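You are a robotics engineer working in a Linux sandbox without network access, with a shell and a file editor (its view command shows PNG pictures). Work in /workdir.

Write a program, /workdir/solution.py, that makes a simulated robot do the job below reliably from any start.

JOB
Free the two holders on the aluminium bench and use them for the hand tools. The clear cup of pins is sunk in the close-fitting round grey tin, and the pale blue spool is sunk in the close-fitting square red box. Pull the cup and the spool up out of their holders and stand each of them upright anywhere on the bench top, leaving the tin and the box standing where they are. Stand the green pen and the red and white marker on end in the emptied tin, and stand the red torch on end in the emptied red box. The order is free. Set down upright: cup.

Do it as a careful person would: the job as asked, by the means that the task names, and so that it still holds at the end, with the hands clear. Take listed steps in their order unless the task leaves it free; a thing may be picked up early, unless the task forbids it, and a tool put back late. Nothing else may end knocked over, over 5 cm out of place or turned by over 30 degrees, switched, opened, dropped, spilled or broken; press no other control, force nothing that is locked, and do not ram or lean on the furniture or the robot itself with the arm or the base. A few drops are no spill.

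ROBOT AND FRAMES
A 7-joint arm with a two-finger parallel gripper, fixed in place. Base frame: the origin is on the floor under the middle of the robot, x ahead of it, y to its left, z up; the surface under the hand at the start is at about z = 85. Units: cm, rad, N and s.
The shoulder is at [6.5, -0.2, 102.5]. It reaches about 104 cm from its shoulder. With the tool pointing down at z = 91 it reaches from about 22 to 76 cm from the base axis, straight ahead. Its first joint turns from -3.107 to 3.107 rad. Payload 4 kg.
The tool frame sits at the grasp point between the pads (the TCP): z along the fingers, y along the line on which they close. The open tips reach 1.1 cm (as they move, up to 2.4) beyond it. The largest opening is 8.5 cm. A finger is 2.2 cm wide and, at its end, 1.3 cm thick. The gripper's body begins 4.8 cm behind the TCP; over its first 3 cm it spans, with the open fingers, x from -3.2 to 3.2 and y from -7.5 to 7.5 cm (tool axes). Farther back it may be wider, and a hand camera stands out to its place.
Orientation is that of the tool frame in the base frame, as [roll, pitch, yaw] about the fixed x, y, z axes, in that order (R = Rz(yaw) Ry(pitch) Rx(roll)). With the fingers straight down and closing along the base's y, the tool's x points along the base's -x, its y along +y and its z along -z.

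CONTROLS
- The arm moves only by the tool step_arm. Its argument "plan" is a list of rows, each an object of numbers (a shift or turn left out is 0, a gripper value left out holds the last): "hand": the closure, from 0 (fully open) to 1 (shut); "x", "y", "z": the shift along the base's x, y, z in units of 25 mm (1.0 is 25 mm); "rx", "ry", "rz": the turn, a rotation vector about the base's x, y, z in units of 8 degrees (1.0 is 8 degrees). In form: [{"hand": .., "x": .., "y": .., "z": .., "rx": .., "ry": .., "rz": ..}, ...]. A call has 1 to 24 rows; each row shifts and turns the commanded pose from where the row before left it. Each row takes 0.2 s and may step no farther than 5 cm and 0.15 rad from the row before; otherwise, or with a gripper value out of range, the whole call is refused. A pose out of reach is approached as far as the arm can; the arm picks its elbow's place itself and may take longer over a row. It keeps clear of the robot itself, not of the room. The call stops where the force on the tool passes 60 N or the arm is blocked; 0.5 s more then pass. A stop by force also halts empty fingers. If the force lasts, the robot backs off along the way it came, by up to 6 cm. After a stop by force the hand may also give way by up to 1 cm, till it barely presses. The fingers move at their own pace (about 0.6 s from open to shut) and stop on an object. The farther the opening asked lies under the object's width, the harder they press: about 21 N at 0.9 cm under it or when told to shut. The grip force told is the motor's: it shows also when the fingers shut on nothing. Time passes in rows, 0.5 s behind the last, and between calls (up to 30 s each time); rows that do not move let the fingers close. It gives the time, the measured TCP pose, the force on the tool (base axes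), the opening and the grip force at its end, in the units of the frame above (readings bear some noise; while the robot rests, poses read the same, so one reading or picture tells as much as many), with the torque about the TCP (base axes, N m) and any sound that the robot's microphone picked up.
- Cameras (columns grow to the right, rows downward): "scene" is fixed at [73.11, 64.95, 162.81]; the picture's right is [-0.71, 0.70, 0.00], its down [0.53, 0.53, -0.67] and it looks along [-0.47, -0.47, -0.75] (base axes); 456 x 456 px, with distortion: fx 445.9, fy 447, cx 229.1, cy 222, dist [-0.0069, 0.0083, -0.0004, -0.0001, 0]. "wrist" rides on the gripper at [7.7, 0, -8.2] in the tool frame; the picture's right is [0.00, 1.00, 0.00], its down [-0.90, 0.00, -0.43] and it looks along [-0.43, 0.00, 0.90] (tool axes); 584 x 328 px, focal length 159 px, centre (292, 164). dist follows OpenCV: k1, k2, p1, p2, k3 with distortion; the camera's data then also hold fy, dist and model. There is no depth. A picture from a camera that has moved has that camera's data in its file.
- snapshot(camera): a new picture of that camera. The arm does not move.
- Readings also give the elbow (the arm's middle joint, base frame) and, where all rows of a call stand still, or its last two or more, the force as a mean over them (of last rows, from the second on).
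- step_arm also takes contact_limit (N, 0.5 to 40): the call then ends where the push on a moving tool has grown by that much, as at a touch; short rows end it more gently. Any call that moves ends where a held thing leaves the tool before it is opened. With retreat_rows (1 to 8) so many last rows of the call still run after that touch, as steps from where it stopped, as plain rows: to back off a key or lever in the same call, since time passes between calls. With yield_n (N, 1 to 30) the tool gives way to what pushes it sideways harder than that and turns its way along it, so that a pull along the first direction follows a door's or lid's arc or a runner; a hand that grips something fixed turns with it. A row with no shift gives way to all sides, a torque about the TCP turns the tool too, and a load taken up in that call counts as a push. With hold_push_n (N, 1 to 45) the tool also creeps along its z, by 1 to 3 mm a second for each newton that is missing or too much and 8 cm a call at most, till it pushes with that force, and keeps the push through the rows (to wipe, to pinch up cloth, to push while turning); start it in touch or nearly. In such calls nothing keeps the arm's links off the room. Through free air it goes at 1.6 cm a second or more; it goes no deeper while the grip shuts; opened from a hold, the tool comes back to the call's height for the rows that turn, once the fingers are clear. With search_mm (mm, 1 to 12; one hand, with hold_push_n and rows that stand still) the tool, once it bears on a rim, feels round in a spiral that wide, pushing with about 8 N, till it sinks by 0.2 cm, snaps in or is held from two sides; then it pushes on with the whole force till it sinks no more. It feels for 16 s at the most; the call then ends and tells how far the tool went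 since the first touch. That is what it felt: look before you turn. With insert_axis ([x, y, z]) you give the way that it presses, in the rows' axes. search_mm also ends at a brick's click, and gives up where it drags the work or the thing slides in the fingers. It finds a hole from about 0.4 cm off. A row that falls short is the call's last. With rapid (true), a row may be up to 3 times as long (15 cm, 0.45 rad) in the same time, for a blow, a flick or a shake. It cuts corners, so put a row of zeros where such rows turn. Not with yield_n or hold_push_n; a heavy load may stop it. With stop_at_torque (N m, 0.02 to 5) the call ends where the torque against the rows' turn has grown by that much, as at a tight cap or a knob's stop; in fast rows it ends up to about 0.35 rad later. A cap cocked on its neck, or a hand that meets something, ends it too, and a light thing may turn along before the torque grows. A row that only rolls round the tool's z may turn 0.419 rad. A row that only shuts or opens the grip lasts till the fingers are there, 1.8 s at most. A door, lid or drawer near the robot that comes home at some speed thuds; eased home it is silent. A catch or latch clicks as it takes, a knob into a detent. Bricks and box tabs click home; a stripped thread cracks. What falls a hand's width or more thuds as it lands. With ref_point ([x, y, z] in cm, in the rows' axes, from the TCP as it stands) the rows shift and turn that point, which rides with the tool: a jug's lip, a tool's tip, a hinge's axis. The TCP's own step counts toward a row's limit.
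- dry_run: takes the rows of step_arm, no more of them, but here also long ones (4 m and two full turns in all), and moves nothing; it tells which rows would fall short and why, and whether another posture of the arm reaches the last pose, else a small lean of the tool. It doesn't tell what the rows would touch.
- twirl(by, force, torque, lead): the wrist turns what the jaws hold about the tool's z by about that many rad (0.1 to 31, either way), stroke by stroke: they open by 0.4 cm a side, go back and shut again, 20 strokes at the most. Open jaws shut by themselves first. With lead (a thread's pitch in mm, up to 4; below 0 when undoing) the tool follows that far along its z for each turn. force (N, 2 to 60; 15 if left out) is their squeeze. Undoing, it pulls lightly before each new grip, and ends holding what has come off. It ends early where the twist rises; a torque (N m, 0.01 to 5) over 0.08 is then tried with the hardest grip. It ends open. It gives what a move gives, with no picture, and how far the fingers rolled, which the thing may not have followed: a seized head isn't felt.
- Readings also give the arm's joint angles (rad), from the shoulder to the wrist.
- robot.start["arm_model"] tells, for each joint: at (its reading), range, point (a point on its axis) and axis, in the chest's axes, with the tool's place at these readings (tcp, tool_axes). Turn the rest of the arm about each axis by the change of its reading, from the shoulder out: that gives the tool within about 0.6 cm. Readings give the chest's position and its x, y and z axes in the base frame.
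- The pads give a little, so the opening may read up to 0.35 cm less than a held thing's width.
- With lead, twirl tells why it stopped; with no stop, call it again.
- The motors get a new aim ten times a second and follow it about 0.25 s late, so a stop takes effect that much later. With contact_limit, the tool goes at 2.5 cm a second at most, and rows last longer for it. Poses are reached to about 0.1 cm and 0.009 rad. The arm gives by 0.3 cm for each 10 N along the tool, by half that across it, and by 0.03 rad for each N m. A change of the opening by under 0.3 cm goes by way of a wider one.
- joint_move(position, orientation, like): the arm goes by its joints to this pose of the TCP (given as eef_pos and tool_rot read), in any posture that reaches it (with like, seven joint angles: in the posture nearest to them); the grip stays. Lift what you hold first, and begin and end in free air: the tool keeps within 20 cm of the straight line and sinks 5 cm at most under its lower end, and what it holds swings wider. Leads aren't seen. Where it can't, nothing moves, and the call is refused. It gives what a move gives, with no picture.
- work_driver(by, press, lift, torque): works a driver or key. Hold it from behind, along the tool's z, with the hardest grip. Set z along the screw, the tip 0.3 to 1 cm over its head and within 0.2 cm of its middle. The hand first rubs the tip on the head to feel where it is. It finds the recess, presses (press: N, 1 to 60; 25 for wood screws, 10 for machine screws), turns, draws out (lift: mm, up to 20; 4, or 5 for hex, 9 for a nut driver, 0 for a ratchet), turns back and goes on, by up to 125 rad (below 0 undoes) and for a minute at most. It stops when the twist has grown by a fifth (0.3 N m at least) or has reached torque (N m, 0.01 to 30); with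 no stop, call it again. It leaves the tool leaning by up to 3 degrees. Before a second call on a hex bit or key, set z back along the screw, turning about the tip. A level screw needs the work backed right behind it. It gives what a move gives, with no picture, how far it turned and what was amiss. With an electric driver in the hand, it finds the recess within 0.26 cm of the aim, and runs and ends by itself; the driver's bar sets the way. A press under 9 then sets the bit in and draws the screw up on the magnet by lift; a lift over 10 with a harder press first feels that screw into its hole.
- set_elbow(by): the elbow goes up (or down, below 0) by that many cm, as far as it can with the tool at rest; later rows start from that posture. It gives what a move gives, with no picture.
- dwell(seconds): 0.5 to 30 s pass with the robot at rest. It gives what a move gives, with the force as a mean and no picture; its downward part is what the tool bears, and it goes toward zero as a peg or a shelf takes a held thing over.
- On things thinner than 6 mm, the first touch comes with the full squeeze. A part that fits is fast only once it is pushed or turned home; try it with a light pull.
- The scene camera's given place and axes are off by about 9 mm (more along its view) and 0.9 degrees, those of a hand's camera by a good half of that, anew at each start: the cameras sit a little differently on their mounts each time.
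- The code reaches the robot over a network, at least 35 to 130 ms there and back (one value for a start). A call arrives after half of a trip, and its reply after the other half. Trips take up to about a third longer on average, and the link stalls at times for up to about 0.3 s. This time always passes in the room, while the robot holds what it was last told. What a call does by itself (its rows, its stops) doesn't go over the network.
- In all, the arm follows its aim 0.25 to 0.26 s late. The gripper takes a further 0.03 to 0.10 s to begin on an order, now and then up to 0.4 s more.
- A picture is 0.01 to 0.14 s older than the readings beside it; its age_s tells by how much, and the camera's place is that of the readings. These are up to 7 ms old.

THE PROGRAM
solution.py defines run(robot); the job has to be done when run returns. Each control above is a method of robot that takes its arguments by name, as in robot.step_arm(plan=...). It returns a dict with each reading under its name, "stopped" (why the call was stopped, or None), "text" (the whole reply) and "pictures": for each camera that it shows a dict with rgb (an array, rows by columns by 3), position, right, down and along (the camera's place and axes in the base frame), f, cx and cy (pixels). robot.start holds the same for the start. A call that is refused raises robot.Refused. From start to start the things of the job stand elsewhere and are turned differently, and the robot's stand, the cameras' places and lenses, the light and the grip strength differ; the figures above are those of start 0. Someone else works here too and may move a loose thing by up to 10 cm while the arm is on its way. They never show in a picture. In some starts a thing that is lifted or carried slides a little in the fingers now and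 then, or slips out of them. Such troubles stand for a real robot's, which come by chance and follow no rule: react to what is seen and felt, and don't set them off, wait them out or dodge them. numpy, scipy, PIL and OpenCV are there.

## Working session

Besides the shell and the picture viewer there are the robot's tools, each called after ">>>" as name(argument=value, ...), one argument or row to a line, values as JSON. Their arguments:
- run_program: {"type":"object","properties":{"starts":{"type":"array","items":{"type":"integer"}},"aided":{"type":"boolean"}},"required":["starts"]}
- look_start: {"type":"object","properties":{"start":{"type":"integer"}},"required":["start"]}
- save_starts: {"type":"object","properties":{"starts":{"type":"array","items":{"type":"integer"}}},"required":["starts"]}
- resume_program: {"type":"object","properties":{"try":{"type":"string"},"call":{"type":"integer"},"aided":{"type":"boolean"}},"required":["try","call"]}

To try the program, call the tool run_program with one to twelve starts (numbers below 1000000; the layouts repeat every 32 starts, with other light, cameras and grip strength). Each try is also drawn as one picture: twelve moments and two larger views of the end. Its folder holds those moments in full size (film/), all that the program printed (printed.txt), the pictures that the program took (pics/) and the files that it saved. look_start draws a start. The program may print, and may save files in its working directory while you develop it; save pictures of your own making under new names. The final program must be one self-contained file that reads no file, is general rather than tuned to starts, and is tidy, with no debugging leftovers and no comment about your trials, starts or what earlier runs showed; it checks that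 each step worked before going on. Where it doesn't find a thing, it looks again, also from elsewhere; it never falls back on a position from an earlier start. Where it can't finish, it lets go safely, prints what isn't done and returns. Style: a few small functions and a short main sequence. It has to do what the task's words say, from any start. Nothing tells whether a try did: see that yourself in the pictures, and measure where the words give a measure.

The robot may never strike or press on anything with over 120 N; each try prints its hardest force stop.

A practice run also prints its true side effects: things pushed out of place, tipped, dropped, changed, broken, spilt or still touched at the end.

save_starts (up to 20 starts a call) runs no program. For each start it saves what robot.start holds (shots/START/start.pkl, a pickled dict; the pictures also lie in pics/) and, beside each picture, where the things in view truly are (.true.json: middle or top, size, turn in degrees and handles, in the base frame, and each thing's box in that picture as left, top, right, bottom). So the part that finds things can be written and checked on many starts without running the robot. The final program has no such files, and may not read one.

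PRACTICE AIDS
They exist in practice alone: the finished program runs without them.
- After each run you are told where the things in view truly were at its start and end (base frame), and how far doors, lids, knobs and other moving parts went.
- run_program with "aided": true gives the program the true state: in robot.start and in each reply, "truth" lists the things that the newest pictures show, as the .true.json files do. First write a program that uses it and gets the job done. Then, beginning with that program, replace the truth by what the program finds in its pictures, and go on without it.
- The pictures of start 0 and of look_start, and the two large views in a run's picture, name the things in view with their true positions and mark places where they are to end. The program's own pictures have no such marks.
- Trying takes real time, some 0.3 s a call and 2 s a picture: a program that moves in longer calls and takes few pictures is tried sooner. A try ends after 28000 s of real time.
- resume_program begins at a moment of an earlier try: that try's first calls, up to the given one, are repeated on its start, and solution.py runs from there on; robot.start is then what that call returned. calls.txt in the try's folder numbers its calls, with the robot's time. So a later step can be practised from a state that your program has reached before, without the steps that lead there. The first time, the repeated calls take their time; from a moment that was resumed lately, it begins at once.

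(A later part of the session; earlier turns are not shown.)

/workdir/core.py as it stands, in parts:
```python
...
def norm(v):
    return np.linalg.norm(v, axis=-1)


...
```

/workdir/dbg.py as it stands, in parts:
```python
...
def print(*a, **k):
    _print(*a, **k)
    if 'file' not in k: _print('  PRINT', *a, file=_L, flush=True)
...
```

>>> run_program(
  starts=[52,56,58,61,62,63,64,65,66,67,68,69],
)

```text
start 52: the program ran to its end; ended at 355 s after 173 calls; force stops 0; side effects: none; picture: runs/024_start52/film.png
truly, at the start (base frame, cm): pin cup middle [37.4, 33.3, 89.7], turned -45.0 degrees; aluminium bench top top [47.0, 36.9, 85.0], turned -45.0 degrees; sleeving spool middle [53.0, 27.6, 90.1], turned -45.0 degrees; marker pen middle [45.1, 47.0, 85.9], turned 84.0 degrees; scrap tin middle [37.4, 33.3, 88.5], turned -45.0 degrees; pen middle [16.3, 46.2, 85.5], turned -69.0 degrees; torch middle [41.6, 2.5, 87.2], turned -115.0 degrees; reject box middle [53.0, 27.6, 87.9], turned -45.0 degrees; hopper lid middle [16.8, 68.2, 99.0], turned to -0.0 degrees (shut 0.0, open 112.0)
truly, at the end (base frame, cm): pin cup middle [28.9, 47.9, 89.3], turned -31.0 degrees; aluminium bench top top [47.0, 36.9, 85.0], turned -45.0 degrees; sleeving spool middle [67.8, 19.1, 89.7], turned -58.0 degrees; marker pen middle [36.3, 33.2, 92.1], turned -20.0 degrees; scrap tin middle [38.0, 32.8, 88.5], turned -43.0 degrees; pen middle [40.5, 31.1, 92.4], turned -28.0 degrees; torch middle [52.7, 27.6, 93.6], turned -36.0 degrees; reject box middle [53.0, 27.6, 87.9], turned -45.0 degrees; pressed parts dish middle [72.5, 1.8, 85.4], turned -45.0 degrees
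truly, parts that move: hopper lid turns from 0 (shut) to 112 (open) degrees: -0 at the start, -0 to -0 on the way, -0 at the end; backlight button slides from 0 (shut) to 4 (open) mm: -0 at the start, -0 to -0 on the way, -0 at the end; shake button slides from 0 (shut) to 4 (open) mm: -0 at the start, -0 to -0 on the way, -0 at the end; feed button slides from 0 (shut) to 4 (open) mm: -0 at the start, -0 to -0 on the way, -0 at the end
pen: it slipped out of the fingers
Done.

start 56: the program ran to its end; ended at 601 s after 288 calls; force stops 0; side effects: none; picture: runs/024_start56/film.png
truly, at the start (base frame, cm): pin cup middle [37.8, 32.9, 89.7], turned -45.0 degrees; aluminium bench top top [43.5, 40.5, 85.0], turned -45.0 degrees; sleeving spool middle [53.4, 27.2, 90.1], turned -45.0 degrees; marker pen middle [7.7, 42.2, 85.9], turned -121.0 degrees; scrap tin middle [37.8, 32.9, 88.5], turned -45.0 degrees; pen middle [34.9, 54.0, 85.5], turned 159.0 degrees; torch middle [22.6, 19.1, 87.2], turned 32.0 degrees; reject box middle [53.4, 27.2, 87.9], turned -45.0 degrees; pressed parts dish middle [68.9, 5.3, 85.4], turned -45.0 degrees
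truly, at the end (base frame, cm): pin cup middle [12.8, 32.9, 89.3], turned -40.0 degrees; aluminium bench top top [43.5, 40.5, 85.0], turned -45.0 degrees; sleeving spool middle [67.0, -9.3, 89.7], turned -76.0 degrees; marker pen middle [36.8, 33.5, 92.1], turned -35.0 degrees; scrap tin middle [38.3, 32.6, 88.5], turned -45.0 degrees; pen middle [41.0, 31.1, 92.4], turned -30.0 degrees; torch middle [54.3, 26.5, 93.6], turned 99.0 degrees; reject box middle [53.4, 27.2, 87.9], turned -45.0 degrees; pressed parts dish middle [68.9, 5.3, 85.4], turned -45.0 degrees
truly, parts that move: hopper lid turns from 0 (shut) to 112 (open) degrees: -0 at the start, -0 to -0 on the way, -0 at the end; shake button slides from 0 (shut) to 4 (open) mm: -0 at the start, -0 to -0 on the way, -0 at the end; backlight button slides from 0 (shut) to 4 (open) mm: -0 at the start, -0 to -0 on the way, -0 at the end
cup: it slipped out of the fingers
spool: it slipped out of the fingers
spool: it slipped out of the fingers
pen: it slipped out of the fingers
marker: its top end is hard to get at, so it is laid down and taken anew
Done.

start 58: the program ran to its end; ended at 493 s after 233 calls; force stops 0; side effects: none; picture: runs/024_start58/film.png
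truly, at the start (base frame, cm): pin cup middle [52.2, 31.0, 89.7], turned -45.0 degrees; aluminium bench top top [50.5, 40.5, 85.0], turned -45.0 degrees; sleeving spool middle [67.7, 25.3, 90.1], turned -45.0 degrees; marker pen middle [54.1, 45.1, 85.9], turned -102.0 degrees; scrap tin middle [52.2, 31.0, 88.5], turned -45.0 degrees; pen middle [25.1, 42.6, 85.5], turned -122.0 degrees; torch middle [32.8, 17.4, 87.2], turned -179.0 degrees; reject box middle [67.7, 25.3, 87.9], turned -45.0 degrees; hopper lid middle [20.3, 71.7, 99.0], turned to -0.0 degrees (shut 0.0, open 112.0); backlight button middle [8.9, 70.2, 88.4], slid to -0.0 (shut 0.0, open 0.4); shake button middle [6.6, 72.6, 88.4], slid to -0.0 (shut 0.0, open 0.4); feed button middle [4.3, 74.9, 88.4], slid to -0.0 (shut 0.0, open 0.4)
truly, at the end (base frame, cm): pin cup middle [35.1, 30.9, 89.3], turned -36.0 degrees; aluminium bench top top [50.5, 40.5, 85.0], turned -45.0 degrees; sleeving spool middle [64.0, 39.5, 89.7], turned -33.0 degrees; marker pen middle [52.2, 30.2, 92.1], turned 108.0 degrees; scrap tin middle [51.9, 31.6, 88.5], turned -46.0 degrees; pen middle [51.1, 34.5, 92.4], turned 104.0 degrees; torch middle [67.6, 25.5, 93.6], turned -120.0 degrees; reject box middle [67.7, 25.3, 87.9], turned -45.0 degrees; hopper lid middle [20.3, 71.7, 99.0], turned to -0.0 degrees (shut 0.0, open 112.0); backlight button middle [8.9, 70.2, 88.4], slid to -0.0 (shut 0.0, open 0.4); shake button middle [6.6, 72.6, 88.4], slid to -0.0 (shut 0.0, open 0.4); feed button middle [4.3, 74.9, 88.4], slid to -0.0 (shut 0.0, open 0.4)
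truly, parts that move: hopper lid turns from 0 (shut) to 112 (open) degrees: -0 at the start, -0 to -0 on the way, -0 at the end; backlight button slides from 0 (shut) to 4 (open) mm: -0 at the start, -0 to -0 on the way, -0 at the end; shake button slides from 0 (shut) to 4 (open) mm: -0 at the start, -0 to -0 on the way, -0 at the end; feed button slides from 0 (shut) to 4 (open) mm: -0 at the start, -0 to -0 on the way, -0 at the end
torch: it slipped out of the fingers
pen: it slipped out of the fingers
marker: its top end is hard to get at, so it is laid down and taken anew
Done.

start 61: the program ran to its end; ended at 469 s after 221 calls; force stops 0; side effects: none; picture: runs/024_start61/film.png
truly, at the start (base frame, cm): pin cup middle [45.0, 30.9, 89.7], turned -45.0 degrees; aluminium bench top top [50.6, 47.5, 85.0], turned -45.0 degrees; sleeving spool middle [60.6, 25.2, 90.1], turned -45.0 degrees; marker pen middle [55.9, 51.1, 85.9], turned 12.0 degrees; scrap tin middle [45.0, 30.9, 88.5], turned -45.0 degrees; pen middle [25.8, 28.1, 85.5], turned 40.0 degrees; torch middle [53.3, 2.0, 87.2], turned -155.0 degrees; reject box middle [60.6, 25.2, 87.9], turned -45.0 degrees; pressed parts dish middle [76.0, 12.4, 85.4], turned -45.0 degrees
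truly, at the end (base frame, cm): pin cup middle [45.0, 16.2, 89.3], turned -61.0 degrees; aluminium bench top top [50.6, 47.5, 85.0], turned -45.0 degrees; sleeving spool middle [60.6, 37.7, 89.7], turned -35.0 degrees; marker pen middle [45.5, 29.9, 92.1], turned 109.0 degrees; scrap tin middle [44.8, 31.5, 88.5], turned -44.0 degrees; pen middle [43.5, 34.2, 92.4], turned 127.0 degrees; torch middle [60.6, 25.1, 93.6], turned 99.0 degrees; reject box middle [60.6, 25.2, 87.9], turned -45.0 degrees; hopper lid middle [20.4, 78.8, 99.0], turned to -0.0 degrees (shut 0.0, open 112.0)
truly, parts that move: hopper lid turns from 0 (shut) to 112 (open) degrees: -0 at the start, -0 to -0 on the way, -0 at the end; backlight button slides from 0 (shut) to 4 (open) mm: -0 at the start, -0 to -0 on the way, -0 at the end
torch: it seems to have shifted in the fingers, so it is laid down and taken anew
marker: its top end is hard to get at, so it is laid down and taken anew
Done.

start 62: the program ran to its end; ended at 299 s after 146 calls; force stops 0; side effects: none; picture: runs/024_start62/film.png
truly, at the start (base frame, cm): pin cup middle [48.2, 29.6, 89.7], turned -45.0 degrees; aluminium bench top top [47.0, 44.0, 85.0], turned -45.0 degrees; sleeving spool middle [63.8, 23.9, 90.1], turned -45.0 degrees; marker pen middle [19.7, 48.6, 85.9], turned 107.0 degrees; scrap tin middle [48.2, 29.6, 88.5], turned -45.0 degrees; pen middle [38.4, 34.3, 85.5], turned -155.0 degrees; torch middle [38.7, 9.2, 87.2], turned 13.0 degrees; reject box middle [63.8, 23.9, 87.9], turned -45.0 degrees
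truly, at the end (base frame, cm): pin cup middle [37.3, 23.4, 89.3], turned -43.0 degrees; aluminium bench top top [47.0, 44.0, 85.0], turned -45.0 degrees; sleeving spool middle [57.7, 1.6, 89.7], turned -66.0 degrees; marker pen middle [47.0, 29.9, 92.1], turned -26.0 degrees; scrap tin middle [48.6, 29.2, 88.5], turned -43.0 degrees; pen middle [51.0, 27.5, 92.4], turned -30.0 degrees; torch middle [63.3, 24.1, 93.6], turned -51.0 degrees; reject box middle [63.8, 23.9, 87.9], turned -45.0 degrees; pressed parts dish middle [72.5, 8.9, 85.4], turned -45.0 degrees
truly, parts that move: hopper lid turns from 0 (shut) to 112 (open) degrees: -0 at the start, -0 to -0 on the way, -0 at the end; backlight button slides from 0 (shut) to 4 (open) mm: -0 at the start, -0 to -0 on the way, -0 at the end; shake button slides from 0 (shut) to 4 (open) mm: -0 at the start, -0 to -0 on the way, -0 at the end; feed button slides from 0 (shut) to 4 (open) mm: -0 at the start, -0 to -0 on the way, -0 at the end
marker: it was not seen standing in the tin
Done.

start 63: the program ran to its end; ended at 274 s after 143 calls; force stops 0; side effects: none; picture: runs/024_start63/film.png
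truly, at the start (base frame, cm): pin cup middle [38.7, 24.6, 89.7], turned -45.0 degrees; aluminium bench top top [43.5, 40.5, 85.0], turned -45.0 degrees; sleeving spool middle [54.2, 18.9, 90.1], turned -45.0 degrees; marker pen middle [10.2, 36.1, 85.9], turned 58.0 degrees; scrap tin middle [38.7, 24.6, 88.5], turned -45.0 degrees; pen middle [20.6, 20.7, 85.5], turned 33.0 degrees; torch middle [38.2, 11.6, 87.2], turned 34.0 degrees; reject box middle [54.2, 18.9, 87.9], turned -45.0 degrees; hopper lid middle [13.3, 71.7, 99.0], turned to -0.0 degrees (shut 0.0, open 112.0); backlight button middle [1.9, 70.2, 88.4], slid to -0.0 (shut 0.0, open 0.4)
truly, at the end (base frame, cm): pin cup middle [60.8, 30.5, 89.3], turned -50.0 degrees; aluminium bench top top [43.5, 40.5, 85.0], turned -45.0 degrees; sleeving spool middle [54.1, -1.1, 89.7], turned -67.0 degrees; marker pen middle [38.7, 24.4, 92.1], turned 95.0 degrees; scrap tin middle [38.5, 25.1, 88.5], turned -47.0 degrees; pen middle [37.8, 28.0, 92.4], turned 104.0 degrees; torch middle [54.0, 19.2, 93.6], turned -48.0 degrees; reject box middle [54.2, 18.9, 87.9], turned -45.0 degrees; hopper lid middle [13.3, 71.7, 99.0], turned to -0.0 degrees (shut 0.0, open 112.0); backlight button middle [1.9, 70.2, 88.4], slid to -0.0 (shut 0.0, open 0.4); shake button middle [-0.5, 72.5, 88.4], slid to -0.0 (shut 0.0, open 0.4); feed button middle [-2.8, 74.9, 88.4], slid to -0.0 (shut 0.0, open 0.4)
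truly, parts that move: hopper lid turns from 0 (shut) to 112 (open) degrees: -0 at the start, -0 to -0 on the way, -0 at the end; backlight button slides from 0 (shut) to 4 (open) mm: -0 at the start, -0 to -0 on the way, -0 at the end; shake button slides from 0 (shut) to 4 (open) mm: -0 at the start, -0 to -0 on the way, -0 at the end; feed button slides from 0 (shut) to 4 (open) mm: -0 at the start, -0 to -0 on the way, -0 at the end
Done.

start 64: the program ran to its end; ended at 263 s after 136 calls; force stops 0; side effects: none; picture: runs/024_start64/film.png
truly, at the start (base frame, cm): pin cup middle [33.6, 37.1, 89.7], turned -45.0 degrees; aluminium bench top top [47.0, 36.9, 85.0], turned -45.0 degrees; sleeving spool middle [49.1, 31.5, 90.1], turned -45.0 degrees; marker pen middle [16.0, 47.5, 85.9], turned 16.0 degrees; scrap tin middle [33.6, 37.1, 88.5], turned -45.0 degrees; pen middle [2.0, 40.2, 85.5], turned 68.0 degrees; torch middle [55.6, 7.7, 87.2], turned -169.0 degrees; reject box middle [49.1, 31.5, 87.9], turned -45.0 degrees; hopper lid middle [16.8, 68.2, 99.0], turned to -0.0 degrees (shut 0.0, open 112.0)
truly, at the end (base frame, cm): pin cup middle [42.1, 51.9, 89.3], turned -43.0 degrees; aluminium bench top top [47.0, 36.9, 85.0], turned -45.0 degrees; sleeving spool middle [42.9, 20.5, 89.7], turned -52.0 degrees; marker pen middle [33.4, 37.0, 92.1], turned -16.0 degrees; scrap tin middle [34.3, 36.9, 88.5], turned -42.0 degrees; pen middle [37.2, 36.0, 92.4], turned -13.0 degrees; torch middle [48.8, 31.4, 93.6], turned -21.0 degrees; reject box middle [49.1, 31.5, 87.9], turned -45.0 degrees; pressed parts dish middle [72.5, 1.8, 85.4], turned -45.0 degrees
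truly, parts that move: hopper lid turns from 0 (shut) to 112 (open) degrees: -0 at the start, -0 to -0 on the way, -0 at the end; backlight button slides from 0 (shut) to 4 (open) mm: -0 at the start, -0 to -0 on the way, -0 at the end; shake button slides from 0 (shut) to 4 (open) mm: -0 at the start, -0 to -0 on the way, -0 at the end; feed button slides from 0 (shut) to 4 (open) mm: -0 at the start, -0 to -0 on the way, -0 at the end
Done.

start 65: the program ran to its end; ended at 291 s after 145 calls; force stops 0; side effects: none; picture: runs/024_start65/film.png
truly, at the start (base frame, cm): pin cup middle [35.2, 21.1, 89.7], turned -45.0 degrees; aluminium bench top top [43.5, 40.5, 85.0], turned -45.0 degrees; sleeving spool middle [50.8, 15.4, 90.1], turned -45.0 degrees; marker pen middle [45.9, 45.5, 85.9], turned -3.0 degrees; scrap tin middle [35.2, 21.1, 88.5], turned -45.0 degrees; pen middle [13.9, 38.7, 85.5], turned -28.0 degrees; torch middle [30.2, 9.7, 87.2], turned -65.0 degrees; reject box middle [50.8, 15.4, 87.9], turned -45.0 degrees
truly, at the end (base frame, cm): pin cup middle [38.4, 33.1, 89.3], turned -35.0 degrees; aluminium bench top top [43.5, 40.5, 85.0], turned -45.0 degrees; sleeving spool middle [62.8, 27.6, 89.7], turned -38.0 degrees; marker pen middle [35.8, 19.9, 92.1], turned 107.0 degrees; scrap tin middle [35.0, 21.5, 88.5], turned -45.0 degrees; pen middle [33.6, 24.2, 92.4], turned 124.0 degrees; torch middle [50.5, 15.5, 93.6], turned 100.0 degrees; reject box middle [50.8, 15.4, 87.9], turned -45.0 degrees; hopper lid middle [13.3, 71.7, 99.0], turned to -0.0 degrees (shut 0.0, open 112.0); backlight button middle [1.9, 70.2, 88.4], slid to -0.0 (shut 0.0, open 0.4); shake button middle [-0.5, 72.5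, 88.4], slid to -0.0 (shut 0.0, open 0.4); feed button middle [-2.8, 74.9, 88.4], slid to -0.0 (shut 0.0, open 0.4)
truly, parts that move: hopper lid turns from 0 (shut) to 112 (open) degrees: -0 at the start, -0 to -0 on the way, -0 at the end; backlight button slides from 0 (shut) to 4 (open) mm: -0 at the start, -0 to -0 on the way, -0 at the end; shake button slides from 0 (shut) to 4 (open) mm: -0 at the start, -0 to -0 on the way, -0 at the end; feed button slides from 0 (shut) to 4 (open) mm: -0 at the start, -0 to -0 on the way, -0 at the end
Done.

start 66: the program ran to its end; ended at 335 s after 171 calls; force stops 0; side effects: none; picture: runs/024_start66/film.png
truly, at the start (base frame, cm): pin cup middle [33.6, 37.1, 89.7], turned -45.0 degrees; aluminium bench top top [39.9, 44.0, 85.0], turned -45.0 degrees; sleeving spool middle [49.2, 31.4, 90.1], turned -45.0 degrees; marker pen middle [42.0, 61.0, 85.9], turned 47.0 degrees; scrap tin middle [33.6, 37.1, 88.5], turned -45.0 degrees; pen middle [2.0, 46.3, 85.5], turned 43.0 degrees; torch middle [26.4, 19.4, 87.2], turned 113.0 degrees; reject box middle [49.2, 31.4, 87.9], turned -45.0 degrees; hopper lid middle [9.7, 75.2, 99.0], turned to -0.0 degrees (shut 0.0, open 112.0)
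truly, at the end (base frame, cm): pin cup middle [39.6, 14.8, 89.3], turned -75.0 degrees; aluminium bench top top [39.9, 44.0, 85.0], turned -45.0 degrees; sleeving spool middle [63.2, 27.6, 89.7], turned -55.0 degrees; marker pen middle [32.5, 37.4, 92.1], turned -10.0 degrees; scrap tin middle [34.1, 36.9, 88.5], turned -46.0 degrees; pen middle [36.7, 35.4, 92.4], turned -35.0 degrees; torch middle [49.4, 31.1, 93.6], turned 114.0 degrees; reject box middle [49.2, 31.4, 87.9], turned -45.0 degrees; pressed parts dish middle [65.4, 8.9, 85.4], turned -45.0 degrees
truly, parts that move: hopper lid turns from 0 (shut) to 112 (open) degrees: -0 at the start, -0 to -0 on the way, -0 at the end; backlight button slides from 0 (shut) to 4 (open) mm: -0 at the start, -0 to -0 on the way, -0 at the end; shake button slides from 0 (shut) to 4 (open) mm: -0 at the start, -0 to -0 on the way, -0 at the end; feed button slides from 0 (shut) to 4 (open) mm: -0 at the start, -0 to -0 on the way, -0 at the end
marker: its top end is hard to get at, so it is laid down and taken anew
Done.

start 67: the program ran to its end; ended at 294 s after 148 calls; force stops 0; side effects: none; picture: runs/024_start67/film.png
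truly, at the start (base frame, cm): pin cup middle [36.8, 41.0, 89.7], turned -45.0 degrees; aluminium bench top top [47.0, 44.0, 85.0], turned -45.0 degrees; sleeving spool middle [52.3, 35.4, 90.1], turned -45.0 degrees; marker pen middle [21.2, 37.5, 85.9], turned -159.0 degrees; scrap tin middle [36.8, 41.0, 88.5], turned -45.0 degrees; pen middle [3.5, 49.6, 85.5], turned 62.0 degrees; torch middle [36.6, 20.0, 87.2], turned 79.0 degrees; reject box middle [52.3, 35.4, 87.9], turned -45.0 degrees; hopper lid middle [16.8, 75.2, 99.0], turned to -0.0 degrees (shut 0.0, open 112.0); backlight button middle [5.4, 73.8, 88.4], slid to -0.0 (shut 0.0, open 0.4)
truly, at the end (base frame, cm): pin cup middle [48.8, 44.2, 89.3], turned -52.0 degrees; aluminium bench top top [47.0, 44.0, 85.0], turned -45.0 degrees; sleeving spool middle [46.5, 13.4, 89.7], turned -64.0 degrees; marker pen middle [35.9, 41.0, 92.1], turned -10.0 degrees; scrap tin middle [37.6, 40.5, 88.5], turned -44.0 degrees; pen middle [40.1, 38.9, 92.4], turned -28.0 degrees; torch middle [52.3, 35.3, 93.6], turned 114.0 degrees; reject box middle [52.4, 35.4, 87.9], turned -45.0 degrees; pressed parts dish middle [72.5, 8.9, 85.4], turned -45.0 degrees
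truly, parts that move: hopper lid turns from 0 (shut) to 112 (open) degrees: -0 at the start, -0 to -0 on the way, -0 at the end; backlight button slides from 0 (shut) to 4 (open) mm: -0 at the start, -0 to -0 on the way, -0 at the end; shake button slides from 0 (shut) to 4 (open) mm: -0 at the start, -0 to -0 on the way, -0 at the end; feed button slides from 0 (shut) to 4 (open) mm: -0 at the start, -0 to -0 on the way, -0 at the end
marker: it was not seen standing in the tin
Done.

start 68: the program ran to its end; ended at 353 s after 175 calls; force stops 0; side effects: none; picture: runs/024_start68/film.png
truly, at the start (base frame, cm): pin cup middle [48.5, 27.3, 89.7], turned -45.0 degrees; aluminium bench top top [47.0, 36.9, 85.0], turned -45.0 degrees; sleeving spool middle [64.1, 21.6, 90.1], turned -45.0 degrees; marker pen middle [32.7, 64.9, 85.9], turned -85.0 degrees; scrap tin middle [48.5, 27.3, 88.5], turned -45.0 degrees; pen middle [14.1, 44.7, 85.5], turned -44.0 degrees; torch middle [61.7, 0.7, 87.2], turned -31.0 degrees; reject box middle [64.1, 21.6, 87.9], turned -45.0 degrees; hopper lid middle [16.8, 68.2, 99.0], turned to -0.0 degrees (shut 0.0, open 112.0)
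truly, at the end (base frame, cm): pin cup middle [28.6, 27.4, 89.3], turned -27.0 degrees; aluminium bench top top [47.0, 36.9, 85.0], turned -45.0 degrees; sleeving spool middle [67.3, 9.5, 89.7], turned -57.0 degrees; marker pen middle [48.9, 26.3, 92.1], turned 109.0 degrees; scrap tin middle [48.4, 27.8, 88.5], turned -46.0 degrees; pen middle [47.6, 30.8, 92.4], turned 105.0 degrees; torch middle [64.2, 21.6, 93.6], turned 48.0 degrees; reject box middle [64.1, 21.6, 87.9], turned -45.0 degrees; hopper lid middle [16.8, 68.2, 99.0], turned to -0.0 degrees (shut 0.0, open 112.0); backlight button middle [5.4, 66.7, 88.4], slid to -0.0 (shut 0.0, open 0.4); shake button middle [3.1, 69.0, 88.4], slid to -0.0 (shut 0.0, open 0.4); feed button middle [0.8, 71.3, 88.4], slid to -0.0 (shut 0.0, open 0.4)
truly, parts that move: hopper lid turns from 0 (shut) to 112 (open) degrees: -0 at the start, -0 to -0 on the way, -0 at the end; backlight button slides from 0 (shut) to 4 (open) mm: -0 at the start, -0 to -0 on the way, -0 at the end; shake button slides from 0 (shut) to 4 (open) mm: -0 at the start, -0 to -0 on the way, -0 at the end; feed button slides from 0 (shut) to 4 (open) mm: -0 at the start, -0 to -0 on the way, -0 at the end; main isolator turns from -90 (shut) to 0 (open) degrees: 0 at the start, 0 to 0 on the way, 0 at the end
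pen: it slipped out of the fingers
Done.

start 69: the program ran to its end; ended at 565 s after 268 calls; force stops 0; side effects: none; picture: runs/024_start69/film.png
truly, at the start (base frame, cm): pin cup middle [50.5, 27.3, 89.7], turned -45.0 degrees; aluminium bench top top [47.0, 44.0, 85.0], turned -45.0 degrees; sleeving spool middle [66.0, 21.7, 90.1], turned -45.0 degrees; marker pen middle [51.1, 48.5, 85.9], turned 57.0 degrees; scrap tin middle [50.5, 27.3, 88.5], turned -45.0 degrees; pen middle [39.2, 35.5, 85.5], turned 157.0 degrees; torch middle [63.9, -13.8, 87.2], turned -156.0 degrees; reject box middle [66.0, 21.7, 87.9], turned -45.0 degrees
truly, at the end (base frame, cm): pin cup middle [56.5, 5.1, 89.3], turned -70.0 degrees; aluminium bench top top [47.0, 44.0, 85.0], turned -45.0 degrees; sleeving spool middle [55.1, 15.3, 89.7], turned -44.0 degrees; marker pen middle [50.3, 26.6, 92.1], turned 77.0 degrees; scrap tin middle [50.3, 27.8, 88.5], turned -47.0 degrees; pen middle [49.7, 30.7, 92.4], turned 96.0 degrees; torch middle [65.6, 21.9, 93.6], turned -51.0 degrees; reject box middle [66.0, 21.7, 87.9], turned -45.0 degrees; hopper lid middle [16.8, 75.2, 99.0], turned to -0.0 degrees (shut 0.0, open 112.0)
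truly, parts that move: hopper lid turns from 0 (shut) to 112 (open) degrees: -0 at the start, -0 to -0 on the way, -0 at the end; backlight button slides from 0 (shut) to 4 (open) mm: -0 at the start, -0 to -0 on the way, -0 at the end; shake button slides from 0 (shut) to 4 (open) mm: -0 at the start, -0 to -0 on the way, -0 at the end
pen: it slipped out of the fingers
marker: its top end is hard to get at, so it is laid down and taken anew
marker: it slipped out of the fingers
marker: it slipped out of the fingers
Done.
```

```bash
cd /workdir && python summ.py 24; grep -h ARCH runs/024_*/log.txt | awk '{print $2}' | sort -n | uniq -c | tr '\n' ' '; echo; grep -c REFUSED runs/024_*/log.txt | tr '\n' ' '; echo; python - <<'E'
import glob,re,numpy as np
for d in sorted(glob.glob('runs/024_*')):
    for l in open(d+'/log.txt'):
        m=re.search(r' F (\[.*?\])',l)
        if m and np.linalg.norm(eval(m[1]))>9: print(d[5:],l.strip()[:150])
E
```

```text
52: cu0- sp0- to30d pe20d [pen: slip] pe20d ma0- [Done.] cpu93 
56: cu0- [cup: slip] cu0- sp1- [spool: slip] sp0- [spool: slip] sp0- to0- pe30d [pen: slip] pe20d ma0- [marker: aux] ma0- [Done.] cpu179 
58: cu0- sp10u weak-torch0.47 to30d [torch: slip] to30d low-0.65 weak-pen0.54 pe20u [pen: slip] weak-pen0.47 weak-pen0.50 pe20u ma10u [marker: aux] weak-marker0.53 ma30u c4 [Done.] cpu145 
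61: cu0- sp0- to20d c14 [torch: shift] to20d pe30d ma15d [marker: aux] ma20d [Done.] cpu114 
62: cu0- sp0- to10u pe0- ma20u [marker: it was not seen standing in the tin] [Done.] cpu66 
63: cu0- sp0- to10d pe10d c7 ma30d c4 [Done.] cpu68 
64: cu0- sp0- to20d pe10d ma30d [Done.] cpu70 
65: cu0- sp0- to10d A0.54 pe30u ma10u [Done.] cpu66 
66: weak-torch0.52 cu0- sp0- to10d pe30u ma0- [marker: aux] ma0- [Done.] cpu89 
67: cu0- sp0- to0- pe20u ma20u [marker: it was not seen standing in the tin] [Done.] cpu70 
68: cu0- sp0- to30d pe30u [pen: slip] pe20u ma30u [Done.] cpu92 
69: cu0- sp0- weak-box0.50 to10d pe30d [pen: slip] pe30d ma0- [marker: aux] ma30d [marker: slip] ma20d [marker: slip] ma20d [Done.] cpu158 
      1 0.42       1 0.54 
runs/024_start52/log.txt:0 runs/024_start56/log.txt:0 runs/024_start58/log.txt:0 runs/024_start61/log.txt:0 runs/024_start62/log.txt:0 runs/024_start63/log.txt:0 runs/024_start64/log.txt:0 runs/024_start65/log.txt:0 runs/024_start66/log.txt:0 runs/024_start67/log.txt:0 runs/024_start68/log.txt:0 runs/024_start69/log.txt:0 
```

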